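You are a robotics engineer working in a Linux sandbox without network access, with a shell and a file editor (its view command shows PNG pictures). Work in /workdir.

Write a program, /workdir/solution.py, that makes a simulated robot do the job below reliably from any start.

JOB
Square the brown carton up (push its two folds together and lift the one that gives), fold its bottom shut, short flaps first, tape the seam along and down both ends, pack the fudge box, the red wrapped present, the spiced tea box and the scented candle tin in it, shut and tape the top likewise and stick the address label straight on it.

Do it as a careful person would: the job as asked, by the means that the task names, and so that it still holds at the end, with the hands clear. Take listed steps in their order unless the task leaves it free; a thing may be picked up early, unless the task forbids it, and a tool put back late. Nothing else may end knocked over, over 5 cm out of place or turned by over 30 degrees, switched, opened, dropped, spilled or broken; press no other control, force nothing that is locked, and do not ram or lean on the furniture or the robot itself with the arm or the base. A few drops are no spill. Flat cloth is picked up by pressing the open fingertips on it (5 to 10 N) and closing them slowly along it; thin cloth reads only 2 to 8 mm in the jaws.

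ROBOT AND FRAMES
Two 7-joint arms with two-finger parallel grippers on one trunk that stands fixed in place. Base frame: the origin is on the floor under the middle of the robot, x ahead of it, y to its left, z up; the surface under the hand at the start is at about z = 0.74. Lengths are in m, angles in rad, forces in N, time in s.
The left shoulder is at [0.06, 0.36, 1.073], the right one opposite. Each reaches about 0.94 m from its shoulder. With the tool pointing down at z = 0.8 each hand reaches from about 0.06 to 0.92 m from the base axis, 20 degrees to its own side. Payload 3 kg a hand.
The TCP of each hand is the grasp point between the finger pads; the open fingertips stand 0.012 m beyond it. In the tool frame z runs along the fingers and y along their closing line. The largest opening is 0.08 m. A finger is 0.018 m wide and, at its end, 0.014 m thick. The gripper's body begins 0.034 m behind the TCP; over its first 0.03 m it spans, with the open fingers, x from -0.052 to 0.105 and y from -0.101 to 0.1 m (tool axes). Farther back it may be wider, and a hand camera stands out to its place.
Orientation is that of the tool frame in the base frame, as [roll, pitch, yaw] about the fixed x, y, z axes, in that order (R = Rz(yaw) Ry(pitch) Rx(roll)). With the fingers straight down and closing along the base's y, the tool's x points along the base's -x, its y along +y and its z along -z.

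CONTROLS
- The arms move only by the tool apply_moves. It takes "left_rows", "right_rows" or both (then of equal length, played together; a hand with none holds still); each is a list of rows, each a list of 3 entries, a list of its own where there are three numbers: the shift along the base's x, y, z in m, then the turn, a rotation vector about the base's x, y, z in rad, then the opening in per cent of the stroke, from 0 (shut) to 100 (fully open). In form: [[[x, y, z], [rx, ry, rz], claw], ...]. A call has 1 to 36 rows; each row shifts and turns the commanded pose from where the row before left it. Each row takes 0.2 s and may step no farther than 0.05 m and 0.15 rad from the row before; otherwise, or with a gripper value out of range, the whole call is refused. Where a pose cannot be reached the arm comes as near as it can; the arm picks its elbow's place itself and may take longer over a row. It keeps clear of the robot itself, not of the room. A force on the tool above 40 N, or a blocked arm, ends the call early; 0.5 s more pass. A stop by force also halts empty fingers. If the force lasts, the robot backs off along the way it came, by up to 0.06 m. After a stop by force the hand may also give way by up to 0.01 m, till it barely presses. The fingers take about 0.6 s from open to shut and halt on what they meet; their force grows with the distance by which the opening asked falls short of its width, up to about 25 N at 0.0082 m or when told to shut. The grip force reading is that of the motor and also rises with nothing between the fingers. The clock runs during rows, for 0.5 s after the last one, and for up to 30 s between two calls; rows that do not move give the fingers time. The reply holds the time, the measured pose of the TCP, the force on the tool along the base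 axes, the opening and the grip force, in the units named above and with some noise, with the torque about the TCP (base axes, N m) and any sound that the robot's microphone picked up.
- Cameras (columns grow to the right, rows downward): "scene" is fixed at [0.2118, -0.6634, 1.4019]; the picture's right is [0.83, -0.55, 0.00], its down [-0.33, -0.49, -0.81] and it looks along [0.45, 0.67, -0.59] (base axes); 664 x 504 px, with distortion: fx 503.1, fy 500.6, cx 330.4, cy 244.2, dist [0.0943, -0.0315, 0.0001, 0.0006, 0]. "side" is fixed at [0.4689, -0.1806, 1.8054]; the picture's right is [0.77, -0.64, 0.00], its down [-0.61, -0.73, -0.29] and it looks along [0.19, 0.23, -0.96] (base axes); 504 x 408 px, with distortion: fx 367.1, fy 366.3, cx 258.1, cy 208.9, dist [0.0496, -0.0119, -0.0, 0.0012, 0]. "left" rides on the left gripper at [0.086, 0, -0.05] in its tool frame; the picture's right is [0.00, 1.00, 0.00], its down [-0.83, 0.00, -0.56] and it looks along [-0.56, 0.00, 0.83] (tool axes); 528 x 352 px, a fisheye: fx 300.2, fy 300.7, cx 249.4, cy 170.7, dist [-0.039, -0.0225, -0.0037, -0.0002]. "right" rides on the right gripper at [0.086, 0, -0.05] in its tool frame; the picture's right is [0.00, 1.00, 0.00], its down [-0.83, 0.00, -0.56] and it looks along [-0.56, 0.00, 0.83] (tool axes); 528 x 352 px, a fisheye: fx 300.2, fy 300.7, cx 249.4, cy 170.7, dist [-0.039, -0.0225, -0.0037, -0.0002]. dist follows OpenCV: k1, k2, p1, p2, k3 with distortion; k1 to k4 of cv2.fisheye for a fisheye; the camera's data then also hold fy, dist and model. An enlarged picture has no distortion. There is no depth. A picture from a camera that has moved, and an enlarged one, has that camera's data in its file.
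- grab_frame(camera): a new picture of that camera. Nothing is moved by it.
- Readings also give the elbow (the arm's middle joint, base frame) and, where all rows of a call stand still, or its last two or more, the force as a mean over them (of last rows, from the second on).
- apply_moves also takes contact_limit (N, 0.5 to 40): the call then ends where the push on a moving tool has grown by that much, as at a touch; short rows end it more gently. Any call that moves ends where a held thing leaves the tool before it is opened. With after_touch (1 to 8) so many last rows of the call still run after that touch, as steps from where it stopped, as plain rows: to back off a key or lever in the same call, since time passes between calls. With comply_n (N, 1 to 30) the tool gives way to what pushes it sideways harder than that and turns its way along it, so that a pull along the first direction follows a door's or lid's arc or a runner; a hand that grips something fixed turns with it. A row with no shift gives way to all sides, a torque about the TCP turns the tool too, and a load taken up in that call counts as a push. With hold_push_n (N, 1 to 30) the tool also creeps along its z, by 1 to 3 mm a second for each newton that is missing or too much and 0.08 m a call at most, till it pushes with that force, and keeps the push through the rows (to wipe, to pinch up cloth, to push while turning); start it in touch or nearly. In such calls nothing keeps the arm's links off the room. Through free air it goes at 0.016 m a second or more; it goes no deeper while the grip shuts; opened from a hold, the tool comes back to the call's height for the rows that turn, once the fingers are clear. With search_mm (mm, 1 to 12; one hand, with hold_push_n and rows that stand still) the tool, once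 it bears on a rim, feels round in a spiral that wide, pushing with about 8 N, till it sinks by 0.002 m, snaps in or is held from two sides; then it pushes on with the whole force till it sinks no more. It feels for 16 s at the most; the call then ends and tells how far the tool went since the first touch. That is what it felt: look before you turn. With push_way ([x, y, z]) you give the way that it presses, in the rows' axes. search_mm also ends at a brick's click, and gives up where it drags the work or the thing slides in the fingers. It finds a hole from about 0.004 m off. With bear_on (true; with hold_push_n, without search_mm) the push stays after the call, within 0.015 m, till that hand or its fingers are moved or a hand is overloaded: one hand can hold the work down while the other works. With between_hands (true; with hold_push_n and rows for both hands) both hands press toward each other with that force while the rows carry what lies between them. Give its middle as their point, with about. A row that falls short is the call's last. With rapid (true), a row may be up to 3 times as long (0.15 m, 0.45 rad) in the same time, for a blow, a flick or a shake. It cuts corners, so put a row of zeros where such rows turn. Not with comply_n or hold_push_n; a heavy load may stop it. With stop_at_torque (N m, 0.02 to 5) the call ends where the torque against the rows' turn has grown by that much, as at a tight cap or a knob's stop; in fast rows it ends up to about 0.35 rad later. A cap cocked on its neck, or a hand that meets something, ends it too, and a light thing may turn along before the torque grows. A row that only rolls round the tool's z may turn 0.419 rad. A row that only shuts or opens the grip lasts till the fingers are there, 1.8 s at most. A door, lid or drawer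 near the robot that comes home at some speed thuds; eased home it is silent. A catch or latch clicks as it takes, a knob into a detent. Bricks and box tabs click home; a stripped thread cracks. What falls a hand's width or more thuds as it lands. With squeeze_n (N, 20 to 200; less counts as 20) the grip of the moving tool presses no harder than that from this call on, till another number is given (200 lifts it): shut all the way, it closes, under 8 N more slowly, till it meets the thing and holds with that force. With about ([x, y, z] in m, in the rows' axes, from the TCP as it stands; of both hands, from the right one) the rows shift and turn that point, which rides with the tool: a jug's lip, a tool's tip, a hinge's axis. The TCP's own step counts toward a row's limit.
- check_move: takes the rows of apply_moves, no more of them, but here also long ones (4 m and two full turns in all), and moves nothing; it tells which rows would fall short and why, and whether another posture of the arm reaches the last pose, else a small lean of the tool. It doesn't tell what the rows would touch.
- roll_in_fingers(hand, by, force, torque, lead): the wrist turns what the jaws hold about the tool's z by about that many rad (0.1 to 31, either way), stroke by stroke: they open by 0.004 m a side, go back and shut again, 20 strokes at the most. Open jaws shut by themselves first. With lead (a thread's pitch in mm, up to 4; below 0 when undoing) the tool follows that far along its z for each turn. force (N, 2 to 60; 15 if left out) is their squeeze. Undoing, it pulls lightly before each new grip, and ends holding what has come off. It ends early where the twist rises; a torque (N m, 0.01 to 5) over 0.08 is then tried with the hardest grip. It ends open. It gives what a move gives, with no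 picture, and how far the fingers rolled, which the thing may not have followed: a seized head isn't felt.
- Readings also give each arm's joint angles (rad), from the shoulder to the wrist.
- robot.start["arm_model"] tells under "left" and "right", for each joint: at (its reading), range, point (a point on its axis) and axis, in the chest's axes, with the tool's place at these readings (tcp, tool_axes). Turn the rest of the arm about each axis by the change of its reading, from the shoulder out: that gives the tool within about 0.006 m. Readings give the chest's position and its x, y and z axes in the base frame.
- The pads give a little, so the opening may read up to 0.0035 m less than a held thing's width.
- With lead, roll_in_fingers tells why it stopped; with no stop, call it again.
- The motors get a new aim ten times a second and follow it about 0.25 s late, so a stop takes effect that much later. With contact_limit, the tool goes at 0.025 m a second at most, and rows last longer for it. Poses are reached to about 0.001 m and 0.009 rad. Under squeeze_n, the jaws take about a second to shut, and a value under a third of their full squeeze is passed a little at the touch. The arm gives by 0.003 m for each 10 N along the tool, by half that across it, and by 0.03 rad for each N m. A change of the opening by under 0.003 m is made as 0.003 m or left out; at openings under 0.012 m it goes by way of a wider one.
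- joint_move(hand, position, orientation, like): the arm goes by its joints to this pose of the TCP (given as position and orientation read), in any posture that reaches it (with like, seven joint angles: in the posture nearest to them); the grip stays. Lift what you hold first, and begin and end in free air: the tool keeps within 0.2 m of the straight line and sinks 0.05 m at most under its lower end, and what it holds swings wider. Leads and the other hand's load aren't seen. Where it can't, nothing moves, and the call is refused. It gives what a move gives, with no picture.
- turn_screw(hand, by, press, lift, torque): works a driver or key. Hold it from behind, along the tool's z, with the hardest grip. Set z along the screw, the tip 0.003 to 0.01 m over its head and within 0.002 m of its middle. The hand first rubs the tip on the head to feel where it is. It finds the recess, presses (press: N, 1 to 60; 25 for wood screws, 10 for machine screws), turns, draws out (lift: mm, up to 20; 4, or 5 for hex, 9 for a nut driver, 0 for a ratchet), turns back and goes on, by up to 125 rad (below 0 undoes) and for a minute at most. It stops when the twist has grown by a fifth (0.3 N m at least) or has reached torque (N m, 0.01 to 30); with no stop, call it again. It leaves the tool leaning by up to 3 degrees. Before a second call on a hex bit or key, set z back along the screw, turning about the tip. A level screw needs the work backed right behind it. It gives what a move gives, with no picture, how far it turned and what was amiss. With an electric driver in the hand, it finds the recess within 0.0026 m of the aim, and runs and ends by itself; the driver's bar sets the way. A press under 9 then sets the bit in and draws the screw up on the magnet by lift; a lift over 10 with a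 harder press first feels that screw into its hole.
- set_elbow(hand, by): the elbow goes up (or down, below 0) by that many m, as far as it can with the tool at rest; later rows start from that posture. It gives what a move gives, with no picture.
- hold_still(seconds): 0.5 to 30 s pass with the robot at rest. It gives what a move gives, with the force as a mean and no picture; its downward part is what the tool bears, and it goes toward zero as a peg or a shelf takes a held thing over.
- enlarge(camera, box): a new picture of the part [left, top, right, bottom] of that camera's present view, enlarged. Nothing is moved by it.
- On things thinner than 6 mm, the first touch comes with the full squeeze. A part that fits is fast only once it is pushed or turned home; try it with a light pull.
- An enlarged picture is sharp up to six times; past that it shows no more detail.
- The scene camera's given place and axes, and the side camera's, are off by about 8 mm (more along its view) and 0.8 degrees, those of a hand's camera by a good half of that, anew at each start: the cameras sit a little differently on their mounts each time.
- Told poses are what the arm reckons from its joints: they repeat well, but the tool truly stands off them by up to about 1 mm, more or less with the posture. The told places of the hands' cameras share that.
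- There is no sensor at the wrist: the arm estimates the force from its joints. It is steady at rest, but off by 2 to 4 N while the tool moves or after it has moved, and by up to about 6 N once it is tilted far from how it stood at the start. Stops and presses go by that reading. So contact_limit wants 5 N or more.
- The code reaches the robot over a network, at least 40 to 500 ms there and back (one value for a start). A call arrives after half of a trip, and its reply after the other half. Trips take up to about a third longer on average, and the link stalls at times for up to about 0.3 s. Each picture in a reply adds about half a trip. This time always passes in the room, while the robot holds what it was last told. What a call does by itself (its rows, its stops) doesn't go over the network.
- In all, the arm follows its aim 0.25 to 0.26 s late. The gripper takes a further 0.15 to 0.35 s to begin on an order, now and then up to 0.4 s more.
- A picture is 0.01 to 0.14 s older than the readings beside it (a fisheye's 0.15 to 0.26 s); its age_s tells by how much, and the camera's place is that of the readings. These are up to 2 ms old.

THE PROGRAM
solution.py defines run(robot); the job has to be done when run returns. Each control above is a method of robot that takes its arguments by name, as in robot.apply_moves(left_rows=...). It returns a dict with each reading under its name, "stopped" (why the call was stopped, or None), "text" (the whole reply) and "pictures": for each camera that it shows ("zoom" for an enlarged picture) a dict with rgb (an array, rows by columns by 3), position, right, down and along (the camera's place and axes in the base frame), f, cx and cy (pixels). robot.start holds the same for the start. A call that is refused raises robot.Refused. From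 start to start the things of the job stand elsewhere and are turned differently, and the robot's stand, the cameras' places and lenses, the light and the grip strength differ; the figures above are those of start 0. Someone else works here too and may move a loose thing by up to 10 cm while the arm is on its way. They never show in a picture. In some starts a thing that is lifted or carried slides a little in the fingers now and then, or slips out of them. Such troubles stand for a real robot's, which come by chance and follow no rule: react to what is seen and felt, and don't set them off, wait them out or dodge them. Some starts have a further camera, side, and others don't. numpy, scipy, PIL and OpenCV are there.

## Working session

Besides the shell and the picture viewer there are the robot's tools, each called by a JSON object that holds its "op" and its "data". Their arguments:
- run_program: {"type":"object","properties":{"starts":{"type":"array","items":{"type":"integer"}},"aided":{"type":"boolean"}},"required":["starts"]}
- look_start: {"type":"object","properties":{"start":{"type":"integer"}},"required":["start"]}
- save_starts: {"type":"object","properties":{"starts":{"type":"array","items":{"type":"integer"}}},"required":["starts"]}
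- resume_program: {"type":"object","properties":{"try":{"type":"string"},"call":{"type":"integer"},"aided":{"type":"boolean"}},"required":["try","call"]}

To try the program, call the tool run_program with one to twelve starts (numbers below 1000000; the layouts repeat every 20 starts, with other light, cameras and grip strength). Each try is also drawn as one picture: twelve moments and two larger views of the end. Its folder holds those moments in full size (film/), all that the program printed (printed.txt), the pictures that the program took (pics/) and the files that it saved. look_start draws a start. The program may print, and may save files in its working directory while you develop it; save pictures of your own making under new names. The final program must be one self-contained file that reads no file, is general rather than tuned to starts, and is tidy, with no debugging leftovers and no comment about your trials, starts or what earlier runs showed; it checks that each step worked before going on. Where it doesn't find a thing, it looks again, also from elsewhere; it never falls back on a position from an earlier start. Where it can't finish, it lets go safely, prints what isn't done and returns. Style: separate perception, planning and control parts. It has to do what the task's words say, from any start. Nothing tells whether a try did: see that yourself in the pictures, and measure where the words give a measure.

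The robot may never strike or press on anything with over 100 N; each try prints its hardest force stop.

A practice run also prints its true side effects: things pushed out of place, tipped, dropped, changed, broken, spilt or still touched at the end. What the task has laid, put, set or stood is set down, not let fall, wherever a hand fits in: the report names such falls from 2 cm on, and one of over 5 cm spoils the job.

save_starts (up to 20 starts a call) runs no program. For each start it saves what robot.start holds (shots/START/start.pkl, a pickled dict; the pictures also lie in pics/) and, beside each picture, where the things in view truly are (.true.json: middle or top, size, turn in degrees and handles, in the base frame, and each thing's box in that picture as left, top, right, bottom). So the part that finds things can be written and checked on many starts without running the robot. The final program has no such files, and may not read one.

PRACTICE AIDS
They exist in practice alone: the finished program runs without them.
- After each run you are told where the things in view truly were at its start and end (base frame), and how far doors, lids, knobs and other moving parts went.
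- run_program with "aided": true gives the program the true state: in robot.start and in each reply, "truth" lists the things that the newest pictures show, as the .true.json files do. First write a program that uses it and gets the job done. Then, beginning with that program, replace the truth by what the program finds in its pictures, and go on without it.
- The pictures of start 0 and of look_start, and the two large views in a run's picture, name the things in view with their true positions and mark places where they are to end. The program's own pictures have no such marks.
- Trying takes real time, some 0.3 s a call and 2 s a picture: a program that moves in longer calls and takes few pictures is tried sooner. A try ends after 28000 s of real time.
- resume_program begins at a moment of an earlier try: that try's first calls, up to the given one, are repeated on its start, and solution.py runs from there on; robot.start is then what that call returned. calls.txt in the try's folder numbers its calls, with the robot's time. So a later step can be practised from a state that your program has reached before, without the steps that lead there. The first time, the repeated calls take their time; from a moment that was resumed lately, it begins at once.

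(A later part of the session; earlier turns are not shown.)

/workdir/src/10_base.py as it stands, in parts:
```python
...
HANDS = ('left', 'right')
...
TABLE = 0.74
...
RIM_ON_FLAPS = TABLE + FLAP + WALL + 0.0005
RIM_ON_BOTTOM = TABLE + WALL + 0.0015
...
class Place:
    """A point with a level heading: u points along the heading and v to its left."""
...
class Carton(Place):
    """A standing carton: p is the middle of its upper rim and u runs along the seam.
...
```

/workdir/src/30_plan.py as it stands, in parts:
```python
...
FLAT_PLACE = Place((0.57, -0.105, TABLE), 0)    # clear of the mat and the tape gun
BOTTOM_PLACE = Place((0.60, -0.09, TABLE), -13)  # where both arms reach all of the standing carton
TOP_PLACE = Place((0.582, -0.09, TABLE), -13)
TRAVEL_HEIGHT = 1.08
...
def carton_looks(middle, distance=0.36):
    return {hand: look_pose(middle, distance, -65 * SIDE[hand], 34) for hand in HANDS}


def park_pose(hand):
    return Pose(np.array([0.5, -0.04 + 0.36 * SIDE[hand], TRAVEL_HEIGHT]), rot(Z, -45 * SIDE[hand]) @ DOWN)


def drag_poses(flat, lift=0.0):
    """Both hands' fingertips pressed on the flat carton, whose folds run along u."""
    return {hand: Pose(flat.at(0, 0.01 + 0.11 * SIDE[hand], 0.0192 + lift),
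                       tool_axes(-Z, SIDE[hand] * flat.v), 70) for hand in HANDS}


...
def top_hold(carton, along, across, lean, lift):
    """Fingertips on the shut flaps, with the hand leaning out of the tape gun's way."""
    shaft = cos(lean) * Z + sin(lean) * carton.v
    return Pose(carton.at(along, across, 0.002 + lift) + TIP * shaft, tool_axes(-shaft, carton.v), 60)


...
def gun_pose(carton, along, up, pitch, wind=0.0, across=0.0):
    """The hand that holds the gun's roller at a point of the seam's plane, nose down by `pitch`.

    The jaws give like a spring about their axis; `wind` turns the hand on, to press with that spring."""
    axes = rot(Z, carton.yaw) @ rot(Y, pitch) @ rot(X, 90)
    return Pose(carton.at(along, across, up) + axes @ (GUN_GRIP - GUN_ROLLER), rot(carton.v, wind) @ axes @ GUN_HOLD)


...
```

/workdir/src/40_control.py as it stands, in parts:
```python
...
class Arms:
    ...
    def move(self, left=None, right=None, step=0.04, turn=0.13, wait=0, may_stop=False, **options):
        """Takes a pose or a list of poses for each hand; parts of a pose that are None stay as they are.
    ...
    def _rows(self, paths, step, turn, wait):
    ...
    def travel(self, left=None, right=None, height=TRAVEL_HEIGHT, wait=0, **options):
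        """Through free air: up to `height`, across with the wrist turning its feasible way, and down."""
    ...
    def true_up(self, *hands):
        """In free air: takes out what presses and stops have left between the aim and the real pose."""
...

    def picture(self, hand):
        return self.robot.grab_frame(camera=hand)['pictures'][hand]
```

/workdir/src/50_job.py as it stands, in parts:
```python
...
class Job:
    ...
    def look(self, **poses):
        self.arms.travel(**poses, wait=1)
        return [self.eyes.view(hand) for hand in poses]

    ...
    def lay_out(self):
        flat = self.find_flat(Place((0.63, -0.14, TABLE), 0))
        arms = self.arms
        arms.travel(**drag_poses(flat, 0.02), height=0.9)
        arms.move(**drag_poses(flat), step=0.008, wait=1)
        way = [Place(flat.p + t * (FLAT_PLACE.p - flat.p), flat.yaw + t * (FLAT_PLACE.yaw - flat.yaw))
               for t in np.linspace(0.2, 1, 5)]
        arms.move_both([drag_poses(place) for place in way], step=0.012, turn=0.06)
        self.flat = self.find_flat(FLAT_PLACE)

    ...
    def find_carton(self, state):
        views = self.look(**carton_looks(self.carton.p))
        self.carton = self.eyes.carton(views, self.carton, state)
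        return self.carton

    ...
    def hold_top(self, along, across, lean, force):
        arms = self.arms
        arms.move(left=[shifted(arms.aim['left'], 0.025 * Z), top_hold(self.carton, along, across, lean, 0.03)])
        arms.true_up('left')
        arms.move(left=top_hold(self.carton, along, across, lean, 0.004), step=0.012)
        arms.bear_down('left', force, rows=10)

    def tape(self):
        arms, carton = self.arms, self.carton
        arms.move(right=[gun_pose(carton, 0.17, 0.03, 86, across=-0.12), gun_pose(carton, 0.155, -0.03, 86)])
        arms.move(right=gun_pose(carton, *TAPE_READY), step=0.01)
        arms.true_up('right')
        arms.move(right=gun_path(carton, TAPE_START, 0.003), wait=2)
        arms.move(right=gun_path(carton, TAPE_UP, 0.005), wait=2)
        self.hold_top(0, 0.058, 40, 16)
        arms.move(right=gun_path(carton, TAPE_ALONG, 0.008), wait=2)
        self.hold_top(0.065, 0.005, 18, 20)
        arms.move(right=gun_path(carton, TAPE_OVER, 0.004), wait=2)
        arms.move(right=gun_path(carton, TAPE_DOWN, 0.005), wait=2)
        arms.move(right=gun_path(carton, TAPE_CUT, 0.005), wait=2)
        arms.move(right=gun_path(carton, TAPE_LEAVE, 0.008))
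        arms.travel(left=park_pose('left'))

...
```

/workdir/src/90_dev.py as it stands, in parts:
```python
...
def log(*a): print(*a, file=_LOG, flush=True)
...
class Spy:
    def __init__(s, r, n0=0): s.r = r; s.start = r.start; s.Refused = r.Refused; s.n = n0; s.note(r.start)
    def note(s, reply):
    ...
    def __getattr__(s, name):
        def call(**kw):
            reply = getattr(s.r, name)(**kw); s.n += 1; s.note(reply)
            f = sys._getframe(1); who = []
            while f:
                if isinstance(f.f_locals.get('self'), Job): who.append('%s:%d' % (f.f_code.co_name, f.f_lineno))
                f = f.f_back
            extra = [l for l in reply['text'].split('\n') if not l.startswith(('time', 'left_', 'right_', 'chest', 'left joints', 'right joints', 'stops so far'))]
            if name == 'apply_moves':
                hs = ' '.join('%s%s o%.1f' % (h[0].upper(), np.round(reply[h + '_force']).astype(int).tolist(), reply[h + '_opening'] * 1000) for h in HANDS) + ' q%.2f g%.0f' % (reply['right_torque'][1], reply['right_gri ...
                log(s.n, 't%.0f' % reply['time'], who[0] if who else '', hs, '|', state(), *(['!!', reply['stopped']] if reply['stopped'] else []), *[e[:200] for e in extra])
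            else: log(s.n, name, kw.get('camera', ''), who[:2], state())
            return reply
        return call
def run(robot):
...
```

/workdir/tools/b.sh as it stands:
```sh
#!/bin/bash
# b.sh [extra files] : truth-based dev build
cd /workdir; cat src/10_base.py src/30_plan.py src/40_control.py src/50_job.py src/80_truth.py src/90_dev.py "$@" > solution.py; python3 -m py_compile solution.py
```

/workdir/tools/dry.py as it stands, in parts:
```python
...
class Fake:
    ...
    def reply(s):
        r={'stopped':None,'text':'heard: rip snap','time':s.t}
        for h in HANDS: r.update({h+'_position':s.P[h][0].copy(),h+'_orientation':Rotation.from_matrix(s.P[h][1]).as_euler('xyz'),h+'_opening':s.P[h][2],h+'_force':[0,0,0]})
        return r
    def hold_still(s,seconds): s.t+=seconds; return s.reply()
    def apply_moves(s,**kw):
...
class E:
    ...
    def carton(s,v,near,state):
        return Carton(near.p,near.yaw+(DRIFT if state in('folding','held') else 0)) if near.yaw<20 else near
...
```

```bash
cd /workdir && ls runs/066_start7 runs/066_start7/film; tail -3 runs/066_start7/calls.txt | cut -c1-300; cat runs/066_start7/printed.txt | tail -5; sed -n '/^210 /p' runs/066_start7/log.txt
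```

```text
runs/066_start7:
calls.txt
film
film.png
log.txt
pics
printed.txt
solution.py

runs/066_start7/film:
00_0s.png
01_26s.png
02_59s.png
03_89s.png
04_115s.png
05_140s.png
06_181s.png
07_214s.png
08_274s.png
09_345s.png
10_409s.png
11_503s.png
208 498.3 s apply_moves
209 501.1 s apply_moves
210 502.7 s apply_moves
<run_path>.Trouble: a move was stopped: stopped in row 4 (right hand): the held thing left the tool; the commanded pose is now the measured one
210 t503 tape:623 L[-1, -2, 14] o71.3 R[0, -1, -1] o0.0 q-0.01 g22 | C[0.599, -0.008, 0.792] y-14.0 t90 bW=92 bb=90 bt=90 fb=90 ft=90 lW=88 lb=90 lt=90 rt=90 !! stopped in row 4 (right hand): the held thing left the tool; the commanded pose is now the measured one heard: thud stopped in row 4 (right hand): the held thing left the tool; the commanded pose is now the measured one
```

View /workdir/runs/066_start7/film.png

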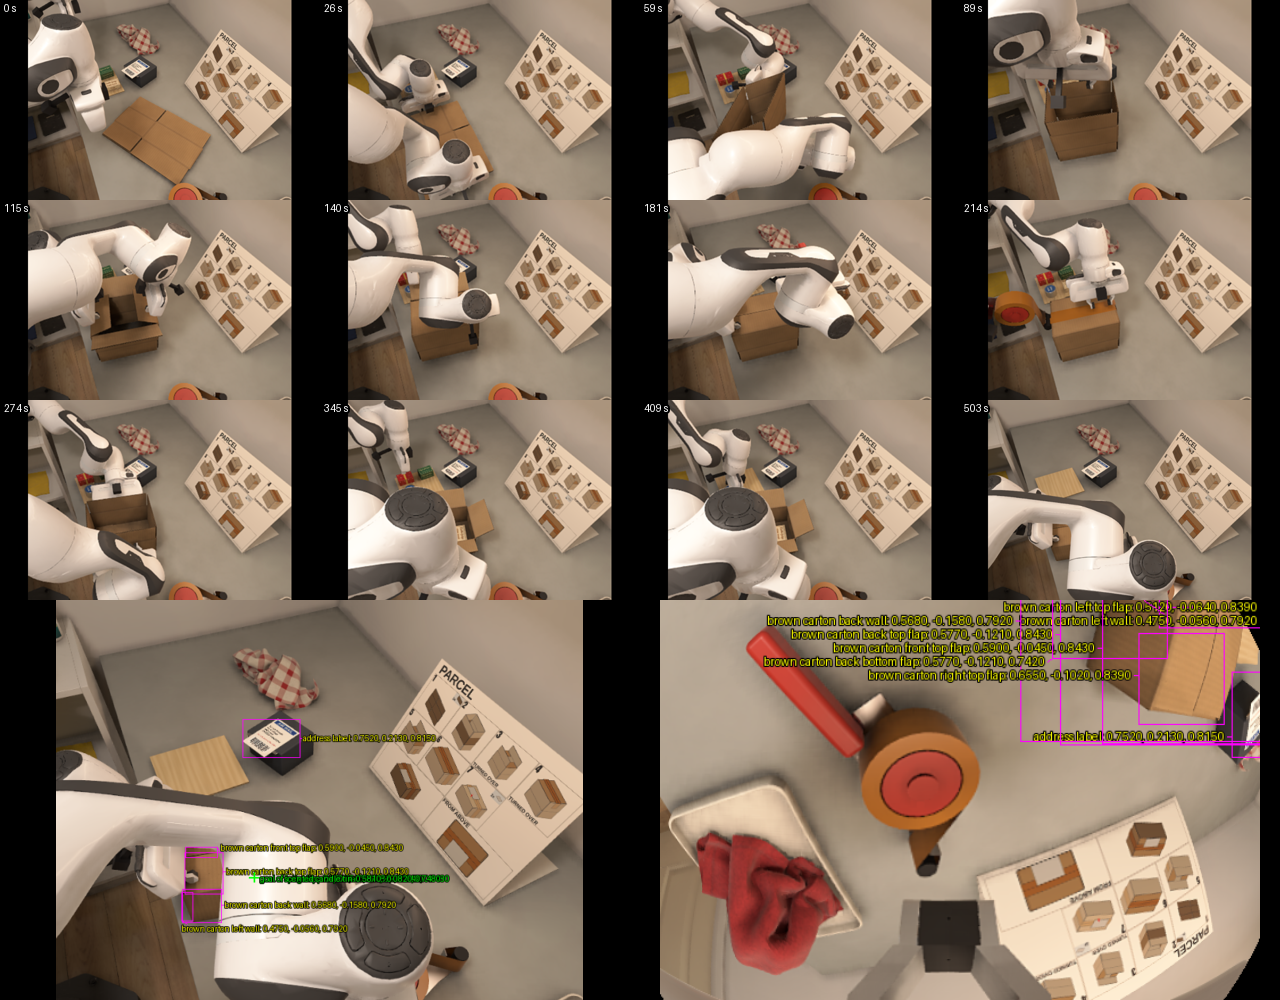

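```bash
cd /workdir && cat > dev/t1.py <<'E'
import re
def short(t):
    s=[float(v) for v in re.findall(r'short by ([0-9.]+) m',t)]
    return (' %2.0f%s'%(max(s)*1000,'a' if 'other arm' in t else ' ')) if s else '  . '
def main(job,steps):
    a=job.arms; out=open('o.txt','w'); r=a.robot.r
    for rim,x in ((RIM_ON_BOTTOM,0.582),(RIM_ON_BOTTOM,0.57),(RIM_ON_FLAPS,0.595)):
      for yaw in (-18,-13,-7):
        c=Carton((x,-0.087,rim),yaw)
        a.travel(left=park_pose('left'))
        a.move(right=[gun_pose(c,0.075,0.011,62),gun_pose(c,-0.095,0.011,62)],may_stop=True)
        a.travel(left=top_hold(c,0,0.058,40,0.004),height=0.9)
        o=''
        for along,across,lean in ((0.065,0.005,18),(0.065,0.005,26),(0.065,0.005,34),(0.075,0.02,26),(0.075,0.03,18)):
            rows,_=a._rows({'left':[top_hold(c,along,across,lean,0.03),top_hold(c,along,across,lean,0.0)]},0.05,0.15,0)
            o+=short(r.check_move(left_rows=rows['left'])['text'])
        a.move(left=top_hold(c,0.075,0.02,26,0.0)); o+=' |'
        for th in (19,24,30):
            marks=[(-0.136,0.011,62,0),(-0.136,0.004,45,0),(-0.132,-0.003,th,0),(-0.119,-0.003,th,0),(-0.119,-0.06,th,0),(-0.1235,-0.06,51,0),(-0.145,-0.06,58,0),(-0.235,-0.05,80,0)]
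            rows,_=a._rows({'right':[gun_pose(c,*m) for m in marks]},0.05,0.15,0)
            o+=short(r.check_move(right_rows=rows['right'][:36])['text'])
        print(rim,x,yaw,o,a.reading['left_elbow'],a.reading['right_elbow'],file=out,flush=True)
E
tools/b.sh dev/t1.py; grep -n "elbow" runs/066_start1/log.txt | head -2
```

```text
(no output)
```

{"op": "run_program", "data": {"starts": [1], "aided": true}}

```text
start 1: the program ran to its end; ended at 113 s after 88 calls; force stops 0; side effects: none; picture: runs/067_start1/film.png
truly, at the start (base frame, m): brown carton middle [0.631, -0.094, 0.742], turned -76.0 degrees; fudge box middle [0.65, 0.204, 0.761], turned 5.0 degrees; brown carton inside top [0.588, -0.105, 0.818], turned -76.0 degrees; red wrapped present middle [0.54, 0.284, 0.763], turned 7.0 degrees; spiced tea box middle [0.64, 0.295, 0.765], turned 10.0 degrees; scented candle tin middle [0.552, 0.191, 0.764], turned -83.0 degrees; address label middle [0.764, 0.203, 0.815], turned -104.0 degrees; plywood mat middle [0.596, 0.243, 0.743], turned -83.0 degrees; brown carton back bottom flap middle [0.581, -0.261, 0.751], turned to 0.0 degrees (shut 90.0, open 0.0); label feeder middle [0.789, 0.197, 0.777], turned -104.0 degrees; brown carton front bottom flap middle [0.545, -0.115, 0.742], turned to 0.0 degrees (shut 90.0, open 0.0); brown carton back wall middle [0.667, -0.24, 0.751], turned to 178.0 degrees (shut 90.0, open 0.0); brown carton left bottom flap middle [0.54, -0.08, 0.748], turned to 0.0 degrees (shut 90.0, open 0.0); brown carton left wall middle [0.623, -0.06, 0.748], turned to 2.0 degrees (shut 90.0, open 0.0); brown carton back top flap middle [0.753, -0.218, 0.751], turned to 0.0 degrees (shut 90.0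, open 0.0); red tape gun middle [0.649, -0.42, 0.769], turned 10.0 degrees
truly, at the end (base frame, m): brown carton middle [0.631, -0.094, 0.742], turned -76.0 degrees; fudge box middle [0.65, 0.204, 0.761], turned 5.0 degrees; brown carton inside top [0.588, -0.105, 0.818], turned -76.0 degrees; red wrapped present middle [0.54, 0.284, 0.763], turned 7.0 degrees; spiced tea box middle [0.64, 0.295, 0.765], turned 10.0 degrees; scented candle tin middle [0.552, 0.191, 0.764], turned -83.0 degrees; address label middle [0.764, 0.203, 0.815], turned -104.0 degrees; brown carton left top flap middle [0.705, -0.04, 0.748], turned to 0.0 degrees (shut 90.0, open 0.0); brown carton left wall middle [0.623, -0.06, 0.748], turned to 2.0 degrees (shut 90.0, open 0.0); brown carton front top flap middle [0.718, -0.073, 0.742], turned to 0.0 degrees (shut 90.0, open 0.0); brown carton left bottom flap middle [0.54, -0.08, 0.748], turned to 0.0 degrees (shut 90.0, open 0.0); brown carton front bottom flap middle [0.545, -0.115, 0.742], turned to 0.0 degrees (shut 90.0, open 0.0); brown carton back wall middle [0.667, -0.24, 0.751], turned to 178.0 degrees (shut 90.0, open 0.0); brown carton back top flap middle [0.753, -0.218, 0.751], turned to 0.0 degrees (shut 90.0, open 0.0); brown carton back bottom flap middle [0.581, -0.261, 0.751], turned to 0.0 degrees (shut 90.0, open 0.0); label feeder middle [0.789, 0.197, 0.777], turned -104.0 degrees
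truly, parts that move: brown carton back bottom flap turns from 90 (shut) to 0 (open) degrees: 0 at the start, 0 to 0 on the way, 0 at the end; brown carton front bottom flap turns from 90 (shut) to 0 (open) degrees: 0 at the start, 0 to 0 on the way, 0 at the end; brown carton back wall turns from 90 (shut) to 0 (open) degrees: 178 at the start, 178 to 178 on the way, 178 at the end; brown carton left bottom flap turns from 90 (shut) to 0 (open) degrees: 0 at the start, 0 to 0 on the way, 0 at the end; brown carton left wall turns from 90 (shut) to 0 (open) degrees: 2 at the start, 2 to 2 on the way, 2 at the end; brown carton back top flap turns from 90 (shut) to 0 (open) degrees: 0 at the start, 0 to 0 on the way, 0 at the end; brown carton front top flap turns from 90 (shut) to 0 (open) degrees: 0 at the start, 0 to 0 on the way, 0 at the end; brown carton left top flap turns from 90 (shut) to 0 (open) degrees: 0 at the start, 0 to 0 on the way, 0 at the end
Trouble('a pose was out of reach')
```

```bash
cd /workdir && cat runs/067_start1/o.txt; tail -3 runs/067_start1/log.txt | cut -c1-420
```

```text
0.8424999999999999 0.582 -18   .   .   .   .   .  | 12  13  17  [0.3081, 0.209, 1.222] [0.0538, -0.3421, 1.3991]
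0.8424999999999999 0.582 -13   .   .   .   .   .  |  .   .   .  [0.2928, 0.1929, 1.228] [0.051, -0.346, 1.399]
0.8424999999999999 0.582 -7   .   .   .   .   .  |  .   .   .  [0.2729, 0.1709, 1.2329] [0.053, -0.348, 1.3989]
0.8424999999999999 0.57 -18   .   .   .   .   .  | 20  21  23  [0.2639, 0.1491, 1.216] [0.0429, -0.344, 1.3989]
0.8424999999999999 0.57 -13   .   .   .   .   .  |  .   .   .  [0.2449, 0.128, 1.2102] [0.0402, -0.3478, 1.399]
0.8424999999999999 0.57 -7   .   .   .   .   .  | 11  18   .  [0.3792, 0.3762, 1.1429] [0.0421, -0.35, 1.3991]
0.9164999999999999 0.595 -18  18   7   .   7  13  |  8  10  15  [0.3858, 0.3702, 1.0881] [0.013, -0.354, 1.396]
31 t111  L[0, 1, -2] o47.9 R[-1, 0, -1] o80.2 q0.34 g0 | C[0.631, -0.094, 0.742] y-76.0 t0 bW=178 bb=0 bt=0 fb=0 ft=0 lW=2 lb=0 lt=0 left hand out of reach, approached as far as the arm can: row 3 (row 3: joint 1 at its end (1 is at the shoulder); short by 0.006 m and 0.017 rad)
32 t113  L[0, -1, 1] o47.9 R[0, 0, -2] o80.2 q0.30 g0 | C[0.631, -0.094, 0.742] y-76.0 t0 bW=178 bb=0 bt=0 fb=0 ft=0 lW=2 lb=0 lt=0 left hand out of reach, approached as far as the arm can: row 1 (row 1: joint 1 at its end (1 is at the shoulder); short by 0.01 m and 0.0 rad)
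EXC Trouble('a pose was out of reach') [('travel', 474), ('move', 425)]
```

```bash
cd /workdir && python3 - <<'E'
p=open('src/30_plan.py').read()
p=p.replace("BOTTOM_PLACE = Place((0.60, -0.09, TABLE), -13)","BOTTOM_PLACE = Place((0.60, -0.09, TABLE), -14)")
p=p.replace("TOP_PLACE = Place((0.582, -0.09, TABLE), -13)","TOP_PLACE = Place((0.582, -0.09, TABLE), -10.5)")
open('src/30_plan.py','w').write(p)
c=open('src/40_control.py').read()
c=c.replace("""    def picture(self""","""    def raise_elbow(self, *hands):
        \"\"\"The elbows wander over many moves; highest, they keep the arms apart and off their joints' ends.\"\"\"
        for hand in hands:
            self.reading.update(self.robot.set_elbow(hand=hand, by=0.3))

    def picture(self""")
open('src/40_control.py','w').write(c)
j=open('src/50_job.py').read()
j=j.replace("""        arms.move(**drag_poses(flat), step=0.008, wait=1)
""","""        arms.move(**drag_poses(flat, 0.006), step=0.008)
        arms.move(**drag_poses(flat), step=0.002, wait=1)
""")
j=j.replace("""        views = self.look(**carton_looks(self.carton.p))
""","""        views = self.look(**carton_looks(self.carton.p))
        self.arms.raise_elbow(*HANDS)
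""")
j=j.replace("""        arms.true_up('left')
        arms.move(left=top_hold(""","""        arms.raise_elbow('left')
        arms.true_up('left')
        arms.move(left=top_hold(""")
j=j.replace("self.hold_top(0.065, 0.005, 18, 20)","self.hold_top(0.065, 0.005, 26, 20)")
open('src/50_job.py','w').write(j)
d=open('src/90_dev.py').read()
d=d.replace("            else: log(s.n, name,","            elif name == 'set_elbow': log(s.n, 't%.0f' % reply['time'], 'elbow', kw['hand'], s.el[kw['hand']], reply[kw['hand'] + '_elbow'], *[e[:150] for e in extra])\n            else: log(s.n, name,")
d=d.replace("            return reply\n","            s.el = {h: reply.get(h + '_elbow', s.el[h]) for h in HANDS}\n            return reply\n")
d=d.replace("s.n = n0;","s.n = n0; s.el = dict(left=0, right=0);")
open('src/90_dev.py','w').write(d)
d=open('tools/dry.py').read()
d=d.replace("    def hold_still(","    def set_elbow(s,**kw): return s.reply()\n    def hold_still(")
open('tools/dry.py','w').write(d)
E
tools/b.sh
```

```text
(no output)
```

{"op": "run_program", "data": {"starts": [0,2,3,5,6,11], "aided": true}}

```text
start 0: the program ran to its end; ended at 690 s after 283 calls; force stops 0; side effects: parcel label is still touched; picture: runs/068_start0/film.png
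truly, at the start (base frame, m): brown carton middle [0.653, -0.055, 0.742], turned -70.0 degrees; fudge box middle [0.62, 0.207, 0.761], turned -6.0 degrees; brown carton inside top [0.611, -0.07, 0.818], turned -70.0 degrees; red wrapped present middle [0.528, 0.307, 0.763], turned -4.0 degrees; spiced tea box middle [0.628, 0.299, 0.765], turned -1.0 degrees; scented candle tin middle [0.522, 0.213, 0.764], turned -94.0 degrees; address label middle [0.736, 0.219, 0.815], turned -101.0 degrees; brown carton back bottom flap middle [0.622, -0.226, 0.751], turned to 0.0 degrees (shut 90.0, open 0.0); brown carton front bottom flap middle [0.57, -0.086, 0.742], turned to 0.0 degrees (shut 90.0, open 0.0); brown carton right bottom flap middle [0.638, -0.258, 0.744], turned to -0.0 degrees (shut 90.0, open 0.0); brown carton left bottom flap middle [0.561, -0.052, 0.748], turned to 0.0 degrees (shut 90.0, open 0.0); plywood mat middle [0.575, 0.256, 0.743], turned -94.0 degrees; brown carton back wall middle [0.705, -0.195, 0.751], turned to 178.0 degrees (shut 90.0, open 0.0); brown carton right wall middle [0.718, -0.228, 0.744], turned to 2.0 degrees (shut 90.0, open 0.0); brown carton left wall middle [0.641, -0.022, 0.748], turned to 2.0 degrees (shut 90.0, open 0.0); red tape gun middle [0.648, -0.417, 0.769], turned 10.0 degrees
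truly, at the end (base frame, m): brown carton middle [0.6, -0.007, 0.792], turned -12.0 degrees; fudge box middle [0.652, -0.098, 0.762], turned -102.0 degrees; brown carton inside top [0.585, -0.083, 0.748], turned -12.0 degrees; red wrapped present middle [0.519, -0.074, 0.764], turned -102.0 degrees; spiced tea box middle [0.583, -0.107, 0.763], turned -101.0 degrees; scented candle tin middle [0.595, -0.042, 0.762], turned 165.0 degrees; address label middle [0.593, -0.049, 0.845], turned -101.0 degrees; brown carton right top flap middle [0.659, -0.099, 0.839], turned to 90.0 degrees (shut 90.0, open 0.0); brown carton front top flap middle [0.592, -0.045, 0.843], turned to 90.3 degrees (shut 90.0, open 0.0); brown carton back top flap middle [0.583, -0.122, 0.843], turned to 90.2 degrees (shut 90.0, open 0.0); brown carton right wall middle [0.697, -0.106, 0.792], turned to 87.8 degrees (shut 90.0, open 0.0); brown carton left top flap middle [0.516, -0.067, 0.839], turned to 90.0 degrees (shut 90.0, open 0.0); brown carton front bottom flap middle [0.592, -0.045, 0.742], turned to 90.0 degrees (shut 90.0, open 0.0); brown carton back wall middle [0.575, -0.159, 0.792], turned to 92.2 degrees (shut 90.0, open 0.0); brown carton back bottom flap middle [0.582, -0.122, 0.742], turned to 90.0 degrees (shut 90.0, open 0.0); brown carton left bottom flap middle [0.516, -0.067, 0.745], turned to 89.7 degrees (shut 90.0, open 0.0)
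truly, parts that move: brown carton back bottom flap turns from 90 (shut) to 0 (open) degrees: 0 at the start, -62 to 90.3 on the way, 90 at the end; brown carton front bottom flap turns from 90 (shut) to 0 (open) degrees: 0 at the start, -79.1 to 90.3 on the way, 90 at the end; brown carton right bottom flap turns from 90 (shut) to 0 (open) degrees: -0 at the start, -0 to 125.3 on the way, 89.7 at the end; brown carton left bottom flap turns from 90 (shut) to 0 (open) degrees: 0 at the start, 0 to 124 on the way, 89.7 at the end; brown carton back wall turns from 90 (shut) to 0 (open) degrees: 178 at the start, 46.1 to 178 on the way, 92.2 at the end; brown carton right wall turns from 90 (shut) to 0 (open) degrees: 2 at the start, 2 to 133.9 on the way, 87.8 at the end; brown carton left wall turns from 90 (shut) to 0 (open) degrees: 2 at the start, 2 to 133.9 on the way, 87.8 at the end; brown carton left top flap turns from 90 (shut) to 0 (open) degrees: 0 at the start, -62.9 to 124 on the way, 90 at the end
Trouble('a pose was out of reach')

start 2: the program ran to its end; ended at 575 s after 281 calls; force stops 0; side effects: parcel label is still touched; picture: runs/068_start2/film.png
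truly, at the start (base frame, m): brown carton middle [0.658, -0.061, 0.742], turned -83.0 degrees; fudge box middle [0.624, 0.208, 0.761], turned -3.0 degrees; brown carton inside top [0.614, -0.066, 0.818], turned -83.0 degrees; red wrapped present middle [0.529, 0.304, 0.763], turned -1.0 degrees; spiced tea box middle [0.629, 0.3, 0.765], turned 2.0 degrees; scented candle tin middle [0.527, 0.21, 0.764], turned -91.0 degrees; address label middle [0.76, 0.195, 0.815], turned -74.0 degrees; brown carton front bottom flap middle [0.57, -0.071, 0.742], turned to 0.0 degrees (shut 90.0, open 0.0); brown carton left bottom flap middle [0.57, -0.036, 0.748], turned to 0.0 degrees (shut 90.0, open 0.0); brown carton back bottom flap middle [0.587, -0.22, 0.751], turned to 0.0 degrees (shut 90.0, open 0.0); brown carton left wall middle [0.654, -0.026, 0.748], turned to 2.0 degrees (shut 90.0, open 0.0); brown carton back wall middle [0.675, -0.21, 0.751], turned to 178.0 degrees (shut 90.0, open 0.0); plywood mat middle [0.578, 0.255, 0.743], turned -91.0 degrees; brown carton right bottom flap middle [0.595, -0.255, 0.744], turned to -0.0 degrees (shut 90.0, open 0.0); brown carton right wall middle [0.679, -0.245, 0.744], turned to 2.0 degrees (shut 90.0, open 0.0); brown carton front top flap middle [0.747, -0.051, 0.742], turned to 0.0 degrees (shut 90.0, open 0.0)
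truly, at the end (base frame, m): brown carton middle [0.592, -0.008, 0.792], turned -12.0 degrees; fudge box middle [0.643, -0.102, 0.762], turned -103.0 degrees; brown carton inside top [0.576, -0.083, 0.748], turned -12.0 degrees; scented candle tin middle [0.588, -0.042, 0.762], turned 167.0 degrees; address label middle [0.585, -0.05, 0.846], turned -102.0 degrees; brown carton right top flap middle [0.651, -0.1, 0.839], turned to 90.0 degrees (shut 90.0, open 0.0); brown carton front top flap middle [0.584, -0.046, 0.843], turned to 90.3 degrees (shut 90.0, open 0.0); brown carton back top flap middle [0.575, -0.122, 0.843], turned to 90.3 degrees (shut 90.0, open 0.0); brown carton right wall middle [0.689, -0.106, 0.792], turned to 87.5 degrees (shut 90.0, open 0.0); brown carton left top flap middle [0.508, -0.068, 0.839], turned to 90.0 degrees (shut 90.0, open 0.0); brown carton front bottom flap middle [0.584, -0.046, 0.742], turned to 90.0 degrees (shut 90.0, open 0.0); brown carton back wall middle [0.567, -0.16, 0.792], turned to 92.5 degrees (shut 90.0, open 0.0); brown carton back bottom flap middle [0.575, -0.123, 0.742], turned to 90.0 degrees (shut 90.0, open 0.0); brown carton left bottom flap middle [0.508, -0.068, 0.745], turned to 89.7 degrees (shut 90.0, open 0.0); brown carton left wall middle [0.47, -0.062, 0.792], turned to 87.5 degrees (shut 90.0, open 0.0); label feeder middle [0.785, 0.202, 0.777], turned -74.0 degrees
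truly, parts that move: brown carton front bottom flap turns from 90 (shut) to 0 (open) degrees: 0 at the start, -78.3 to 90.3 on the way, 90 at the end; brown carton left bottom flap turns from 90 (shut) to 0 (open) degrees: 0 at the start, 0 to 121.7 on the way, 89.7 at the end; brown carton back bottom flap turns from 90 (shut) to 0 (open) degrees: 0 at the start, -62.5 to 90.3 on the way, 90 at the end; brown carton left wall turns from 90 (shut) to 0 (open) degrees: 2 at the start, 2 to 133.2 on the way, 87.5 at the end; brown carton back wall turns from 90 (shut) to 0 (open) degrees: 178 at the start, 46.8 to 178 on the way, 92.5 at the end; brown carton right bottom flap turns from 90 (shut) to 0 (open) degrees: -0 at the start, -0 to 124.9 on the way, 89.7 at the end; brown carton right wall turns from 90 (shut) to 0 (open) degrees: 2 at the start, 2 to 133.2 on the way, 87.5 at the end; brown carton front top flap turns from 90 (shut) to 0 (open) degrees: 0 at the start, -79.3 to 90.3 on the way, 90.3 at the end
Trouble('a pose was out of reach')

start 3: the program ran to its end; ended at 652 s after 281 calls; force stops 0; side effects: parcel label is still touched; picture: runs/068_start3/film.png
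truly, at the start (base frame, m): brown carton middle [0.643, -0.07, 0.742], turned -95.0 degrees; fudge box middle [0.635, 0.2, 0.761], turned -9.0 degrees; brown carton inside top [0.599, -0.067, 0.818], turned -95.0 degrees; red wrapped present middle [0.549, 0.305, 0.763], turned -7.0 degrees; spiced tea box middle [0.648, 0.291, 0.765], turned -4.0 degrees; scented candle tin middle [0.538, 0.212, 0.764], turned -97.0 degrees; address label middle [0.77, 0.196, 0.815], turned -85.0 degrees; brown carton back bottom flap middle [0.542, -0.212, 0.751], turned to 0.0 degrees (shut 90.0, open 0.0); brown carton front bottom flap middle [0.555, -0.063, 0.742], turned to 0.0 degrees (shut 90.0, open 0.0); brown carton left bottom flap middle [0.562, -0.028, 0.748], turned to 0.0 degrees (shut 90.0, open 0.0); brown carton back wall middle [0.63, -0.22, 0.751], turned to 178.0 degrees (shut 90.0, open 0.0); brown carton right bottom flap middle [0.543, -0.247, 0.744], turned to -0.0 degrees (shut 90.0, open 0.0); brown carton left wall middle [0.646, -0.035, 0.748], turned to 2.0 degrees (shut 90.0, open 0.0); brown carton right wall middle [0.627, -0.255, 0.744], turned to 2.0 degrees (shut 90.0, open 0.0); plywood mat middle [0.593, 0.251, 0.743], turned -97.0 degrees; brown carton back top flap middle [0.719, -0.227, 0.751], turned to 0.0 degrees (shut 90.0, open 0.0)
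truly, at the end (base frame, m): brown carton middle [0.595, -0.01, 0.792], turned -11.0 degrees; fudge box middle [0.649, -0.103, 0.762], turned -101.0 degrees; brown carton inside top [0.58, -0.086, 0.748], turned -11.0 degrees; red wrapped present middle [0.515, -0.077, 0.764], turned -101.0 degrees; spiced tea box middle [0.578, -0.11, 0.763], turned -102.0 degrees; scented candle tin middle [0.592, -0.044, 0.762], turned 162.0 degrees; address label middle [0.59, -0.052, 0.845], turned -101.0 degrees; brown carton front top flap middle [0.588, -0.048, 0.843], turned to 90.3 degrees (shut 90.0, open 0.0); brown carton right top flap middle [0.655, -0.102, 0.839], turned to 90.0 degrees (shut 90.0, open 0.0); brown carton back top flap middle [0.579, -0.125, 0.843], turned to 90.3 degrees (shut 90.0, open 0.0); brown carton right wall middle [0.693, -0.108, 0.792], turned to 87.7 degrees (shut 90.0, open 0.0); brown carton left top flap middle [0.511, -0.071, 0.839], turned to 90.0 degrees (shut 90.0, open 0.0); brown carton front bottom flap middle [0.588, -0.048, 0.742], turned to 90.0 degrees (shut 90.0, open 0.0); brown carton back wall middle [0.571, -0.162, 0.792], turned to 92.3 degrees (shut 90.0, open 0.0); brown carton back bottom flap middle [0.579, -0.125, 0.742], turned to 90.0 degrees (shut 90.0, open 0.0); brown carton left bottom flap middle [0.511, -0.071, 0.745], turned to 89.7 degrees (shut 90.0, open 0.0)
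truly, parts that move: brown carton back bottom flap turns from 90 (shut) to 0 (open) degrees: 0 at the start, -62.2 to 90.3 on the way, 90 at the end; brown carton front bottom flap turns from 90 (shut) to 0 (open) degrees: 0 at the start, -78.9 to 90.3 on the way, 90 at the end; brown carton left bottom flap turns from 90 (shut) to 0 (open) degrees: 0 at the start, 0 to 121.9 on the way, 89.7 at the end; brown carton back wall turns from 90 (shut) to 0 (open) degrees: 178 at the start, 46.1 to 178 on the way, 92.3 at the end; brown carton right bottom flap turns from 90 (shut) to 0 (open) degrees: -0 at the start, -0 to 125.4 on the way, 89.7 at the end; brown carton left wall turns from 90 (shut) to 0 (open) degrees: 2 at the start, 2 to 133.9 on the way, 87.7 at the end; brown carton right wall turns from 90 (shut) to 0 (open) degrees: 2 at the start, 2 to 133.9 on the way, 87.7 at the end; brown carton back top flap turns from 90 (shut) to 0 (open) degrees: 0 at the start, -62.5 to 90.3 on the way, 90.3 at the end
Trouble('a pose was out of reach')

start 5: the program ran to its end; ended at 398 s after 198 calls; force stops 0; side effects: none; picture: runs/068_start5/film.png
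truly, at the start (base frame, m): brown carton middle [0.651, -0.068, 0.742], turned -91.0 degrees; fudge box middle [0.633, 0.206, 0.761], turned 1.0 degrees; brown carton inside top [0.606, -0.067, 0.818], turned -91.0 degrees; red wrapped present middle [0.53, 0.295, 0.763], turned 3.0 degrees; spiced tea box middle [0.63, 0.298, 0.765], turned 6.0 degrees; scented candle tin middle [0.535, 0.201, 0.764], turned -87.0 degrees; address label middle [0.74, 0.207, 0.815], turned -93.0 degrees; brown carton back wall middle [0.649, -0.218, 0.751], turned to 178.0 degrees (shut 90.0, open 0.0); brown carton back bottom flap middle [0.56, -0.217, 0.751], turned to 0.0 degrees (shut 90.0, open 0.0); brown carton right wall middle [0.648, -0.253, 0.744], turned to 2.0 degrees (shut 90.0, open 0.0); brown carton right bottom flap middle [0.563, -0.252, 0.744], turned to -0.0 degrees (shut 90.0, open 0.0); brown carton front bottom flap middle [0.562, -0.067, 0.742], turned to 0.0 degrees (shut 90.0, open 0.0); brown carton back top flap middle [0.737, -0.219, 0.751], turned to 0.0 degrees (shut 90.0, open 0.0); brown carton left wall middle [0.651, -0.033, 0.748], turned to 2.0 degrees (shut 90.0, open 0.0); brown carton left bottom flap middle [0.566, -0.032, 0.748], turned to 0.0 degrees (shut 90.0, open 0.0); brown carton front top flap middle [0.74, -0.069, 0.742], turned to 0.0 degrees (shut 90.0, open 0.0)
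truly, at the end (base frame, m): brown carton middle [0.592, -0.015, 0.792], turned -11.0 degrees; fudge box middle [0.645, -0.106, 0.762], turned -102.0 degrees; brown carton inside top [0.578, -0.09, 0.748], turned -11.0 degrees; red wrapped present middle [0.514, -0.084, 0.764], turned -101.0 degrees; spiced tea box middle [0.577, -0.116, 0.763], turned -100.0 degrees; scented candle tin middle [0.589, -0.052, 0.762], turned 173.0 degrees; address label middle [0.74, 0.207, 0.815], turned -93.0 degrees; brown carton left top flap middle [0.437, -0.065, 0.856], turned to -63.4 degrees (shut 90.0, open 0.0); brown carton right top flap middle [0.724, -0.116, 0.856], turned to -63.1 degrees (shut 90.0, open 0.0); brown carton left wall middle [0.471, -0.07, 0.792], turned to 87.6 degrees (shut 90.0, open 0.0); brown carton right wall middle [0.691, -0.111, 0.792], turned to 87.6 degrees (shut 90.0, open 0.0); brown carton front top flap middle [0.598, 0.019, 0.861], turned to -62.6 degrees (shut 90.0, open 0.0); brown carton back top flap middle [0.563, -0.2, 0.861], turned to -62.4 degrees (shut 90.0, open 0.0); brown carton left bottom flap middle [0.509, -0.076, 0.746], turned to 89.9 degrees (shut 90.0, open 0.0); brown carton back wall middle [0.57, -0.167, 0.792], turned to 92.4 degrees (shut 90.0, open 0.0); brown carton right bottom flap middle [0.653, -0.106, 0.746], turned to 89.9 degrees (shut 90.0, open 0.0)
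truly, parts that move: brown carton back wall turns from 90 (shut) to 0 (open) degrees: 178 at the start, 45.9 to 178 on the way, 92.4 at the end; brown carton back bottom flap turns from 90 (shut) to 0 (open) degrees: 0 at the start, -63.1 to 90.3 on the way, 90.2 at the end; brown carton right wall turns from 90 (shut) to 0 (open) degrees: 2 at the start, 2 to 134.1 on the way, 87.6 at the end; brown carton right bottom flap turns from 90 (shut) to 0 (open) degrees: -0 at the start, -0 to 123.1 on the way, 89.9 at the end; brown carton front bottom flap turns from 90 (shut) to 0 (open) degrees: 0 at the start, -78 to 90.3 on the way, 90.2 at the end; brown carton back top flap turns from 90 (shut) to 0 (open) degrees: 0 at the start, -62.6 to 0.7 on the way, -62.4 at the end; brown carton left wall turns from 90 (shut) to 0 (open) degrees: 2 at the start, 2 to 134.1 on the way, 87.6 at the end; brown carton left bottom flap turns from 90 (shut) to 0 (open) degrees: 0 at the start, 0 to 124.5 on the way, 89.9 at the end
Trouble('a pose was out of reach')

start 6: the program ran to its end; ended at 292 s after 125 calls; force stops 0; side effects: parcel left top is still touched; parcel right top is still touched; picture: runs/068_start6/film.png
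truly, at the start (base frame, m): brown carton middle [0.644, -0.047, 0.742], turned -76.0 degrees; fudge box middle [0.637, 0.201, 0.761], turned -9.0 degrees; brown carton inside top [0.601, -0.058, 0.818], turned -76.0 degrees; red wrapped present middle [0.55, 0.305, 0.763], turned -7.0 degrees; spiced tea box middle [0.649, 0.292, 0.765], turned -4.0 degrees; scented candle tin middle [0.54, 0.212, 0.764], turned -97.0 degrees; address label middle [0.765, 0.223, 0.815], turned -107.0 degrees; brown carton back bottom flap middle [0.593, -0.214, 0.751], turned to 0.0 degrees (shut 90.0, open 0.0); brown carton front bottom flap middle [0.558, -0.068, 0.742], turned to 0.0 degrees (shut 90.0, open 0.0); brown carton back wall middle [0.679, -0.193, 0.751], turned to 178.0 degrees (shut 90.0, open 0.0); brown carton left bottom flap middle [0.553, -0.033, 0.748], turned to 0.0 degrees (shut 90.0, open 0.0); brown carton right bottom flap middle [0.605, -0.247, 0.744], turned to -0.0 degrees (shut 90.0, open 0.0); plywood mat middle [0.594, 0.252, 0.743], turned -97.0 degrees; brown carton left wall middle [0.636, -0.013, 0.748], turned to 2.0 degrees (shut 90.0, open 0.0); brown carton right wall middle [0.687, -0.227, 0.744], turned to 2.0 degrees (shut 90.0, open 0.0); brown carton back top flap middle [0.766, -0.172, 0.751], turned to 0.0 degrees (shut 90.0, open 0.0)
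truly, at the end (base frame, m): brown carton middle [0.592, -0.013, 0.792], turned -11.0 degrees; fudge box middle [0.637, 0.201, 0.761], turned -9.0 degrees; brown carton inside top [0.578, -0.089, 0.748], turned -11.0 degrees; red wrapped present middle [0.55, 0.305, 0.763], turned -7.0 degrees; spiced tea box middle [0.649, 0.292, 0.765], turned -4.0 degrees; scented candle tin middle [0.54, 0.212, 0.764], turned -97.0 degrees; address label middle [0.765, 0.223, 0.815], turned -107.0 degrees; brown carton left top flap middle [0.434, -0.062, 0.85], turned to -72.8 degrees (shut 90.0, open 0.0); brown carton right top flap middle [0.724, -0.116, 0.857], turned to -62.7 degrees (shut 90.0, open 0.0); brown carton left wall middle [0.47, -0.068, 0.792], turned to 87.9 degrees (shut 90.0, open 0.0); brown carton right wall middle [0.69, -0.111, 0.792], turned to 87.9 degrees (shut 90.0, open 0.0); brown carton left bottom flap middle [0.508, -0.074, 0.746], turned to 90.0 degrees (shut 90.0, open 0.0); brown carton right bottom flap middle [0.652, -0.105, 0.746], turned to 90.0 degrees (shut 90.0, open 0.0); brown carton back top flap middle [0.562, -0.198, 0.861], turned to -62.3 degrees (shut 90.0, open 0.0); brown carton back wall middle [0.568, -0.165, 0.792], turned to 92.1 degrees (shut 90.0, open 0.0); brown carton front top flap middle [0.599, 0.02, 0.861], turned to -62.3 degrees (shut 90.0, open 0.0)
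truly, parts that move: brown carton back bottom flap turns from 90 (shut) to 0 (open) degrees: 0 at the start, -61.8 to 90.3 on the way, 90.2 at the end; brown carton front bottom flap turns from 90 (shut) to 0 (open) degrees: 0 at the start, -79 to 90.3 on the way, 90.3 at the end; brown carton back wall turns from 90 (shut) to 0 (open) degrees: 178 at the start, 46.7 to 178 on the way, 92.1 at the end; brown carton left bottom flap turns from 90 (shut) to 0 (open) degrees: 0 at the start, 0 to 120.1 on the way, 90 at the end; brown carton right bottom flap turns from 90 (shut) to 0 (open) degrees: -0 at the start, -0 to 126.6 on the way, 90 at the end; brown carton left wall turns from 90 (shut) to 0 (open) degrees: 2 at the start, 2 to 133.3 on the way, 87.9 at the end; brown carton right wall turns from 90 (shut) to 0 (open) degrees: 2 at the start, 2 to 133.3 on the way, 87.9 at the end; brown carton back top flap turns from 90 (shut) to 0 (open) degrees: 0 at the start, -62.4 to 0.7 on the way, -62.3 at the end
Trouble('a pose was out of reach')

start 11: the program ran to its end; ended at 618 s after 280 calls; force stops 0; side effects: parcel label is still touched; picture: runs/068_start11/film.png
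truly, at the start (base frame, m): brown carton middle [0.631, -0.078, 0.742], turned -97.0 degrees; fudge box middle [0.629, 0.206, 0.761], turned -6.0 degrees; brown carton inside top [0.587, -0.072, 0.818], turned -97.0 degrees; red wrapped present middle [0.537, 0.306, 0.763], turned -4.0 degrees; spiced tea box middle [0.637, 0.297, 0.765], turned -1.0 degrees; scented candle tin middle [0.531, 0.212, 0.764], turned -94.0 degrees; address label middle [0.758, 0.224, 0.815], turned -108.0 degrees; brown carton back wall middle [0.613, -0.226, 0.751], turned to 178.0 degrees (shut 90.0, open 0.0); brown carton right wall middle [0.609, -0.261, 0.744], turned to 2.0 degrees (shut 90.0, open 0.0); brown carton back bottom flap middle [0.525, -0.215, 0.751], turned to 0.0 degrees (shut 90.0, open 0.0); brown carton right bottom flap middle [0.524, -0.251, 0.744], turned to -0.0 degrees (shut 90.0, open 0.0); brown carton back top flap middle [0.701, -0.237, 0.751], turned to 0.0 degrees (shut 90.0, open 0.0); brown carton right top flap middle [0.693, -0.272, 0.744], turned to -0.0 degrees (shut 90.0, open 0.0); brown carton front bottom flap middle [0.543, -0.067, 0.742], turned to 0.0 degrees (shut 90.0, open 0.0); red tape gun middle [0.653, -0.416, 0.769], turned 8.0 degrees; brown carton left wall middle [0.636, -0.043, 0.748], turned to 2.0 degrees (shut 90.0, open 0.0)
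truly, at the end (base frame, m): brown carton middle [0.601, -0.009, 0.792], turned -11.0 degrees; fudge box middle [0.653, -0.103, 0.762], turned -100.0 degrees; brown carton inside top [0.586, -0.085, 0.748], turned -11.0 degrees; red wrapped present middle [0.518, -0.076, 0.764], turned -101.0 degrees; spiced tea box middle [0.584, -0.109, 0.762], turned -100.0 degrees; scented candle tin middle [0.596, -0.045, 0.762], turned 165.0 degrees; address label middle [0.593, -0.051, 0.845], turned -101.0 degrees; brown carton front top flap middle [0.594, -0.047, 0.843], turned to 90.3 degrees (shut 90.0, open 0.0); brown carton right top flap middle [0.66, -0.101, 0.839], turned to 90.0 degrees (shut 90.0, open 0.0); brown carton back top flap middle [0.583, -0.123, 0.843], turned to 90.3 degrees (shut 90.0, open 0.0); brown carton right wall middle [0.698, -0.107, 0.792], turned to 88.2 degrees (shut 90.0, open 0.0); brown carton left top flap middle [0.516, -0.069, 0.839], turned to 90.0 degrees (shut 90.0, open 0.0); brown carton front bottom flap middle [0.594, -0.047, 0.742], turned to 90.0 degrees (shut 90.0, open 0.0); brown carton back wall middle [0.575, -0.161, 0.792], turned to 91.8 degrees (shut 90.0, open 0.0); brown carton back bottom flap middle [0.583, -0.123, 0.742], turned to 90.0 degrees (shut 90.0, open 0.0); brown carton left bottom flap middle [0.516, -0.069, 0.745], turned to 89.7 degrees (shut 90.0, open 0.0)
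truly, parts that move: brown carton back wall turns from 90 (shut) to 0 (open) degrees: 178 at the start, 46.4 to 178 on the way, 91.8 at the end; brown carton right wall turns from 90 (shut) to 0 (open) degrees: 2 at the start, 2 to 133.6 on the way, 88.2 at the end; brown carton back bottom flap turns from 90 (shut) to 0 (open) degrees: 0 at the start, -62.6 to 90.3 on the way, 90 at the end; brown carton right bottom flap turns from 90 (shut) to 0 (open) degrees: -0 at the start, -0 to 124.1 on the way, 89.7 at the end; brown carton back top flap turns from 90 (shut) to 0 (open) degrees: 0 at the start, -62.3 to 90.3 on the way, 90.3 at the end; brown carton right top flap turns from 90 (shut) to 0 (open) degrees: -0 at the start, -63.7 to 124.2 on the way, 90 at the end; brown carton front bottom flap turns from 90 (shut) to 0 (open) degrees: 0 at the start, -79.2 to 90.3 on the way, 90 at the end; brown carton left wall turns from 90 (shut) to 0 (open) degrees: 2 at the start, 2 to 133.6 on the way, 88.2 at the end
Trouble('a pose was out of reach')
```

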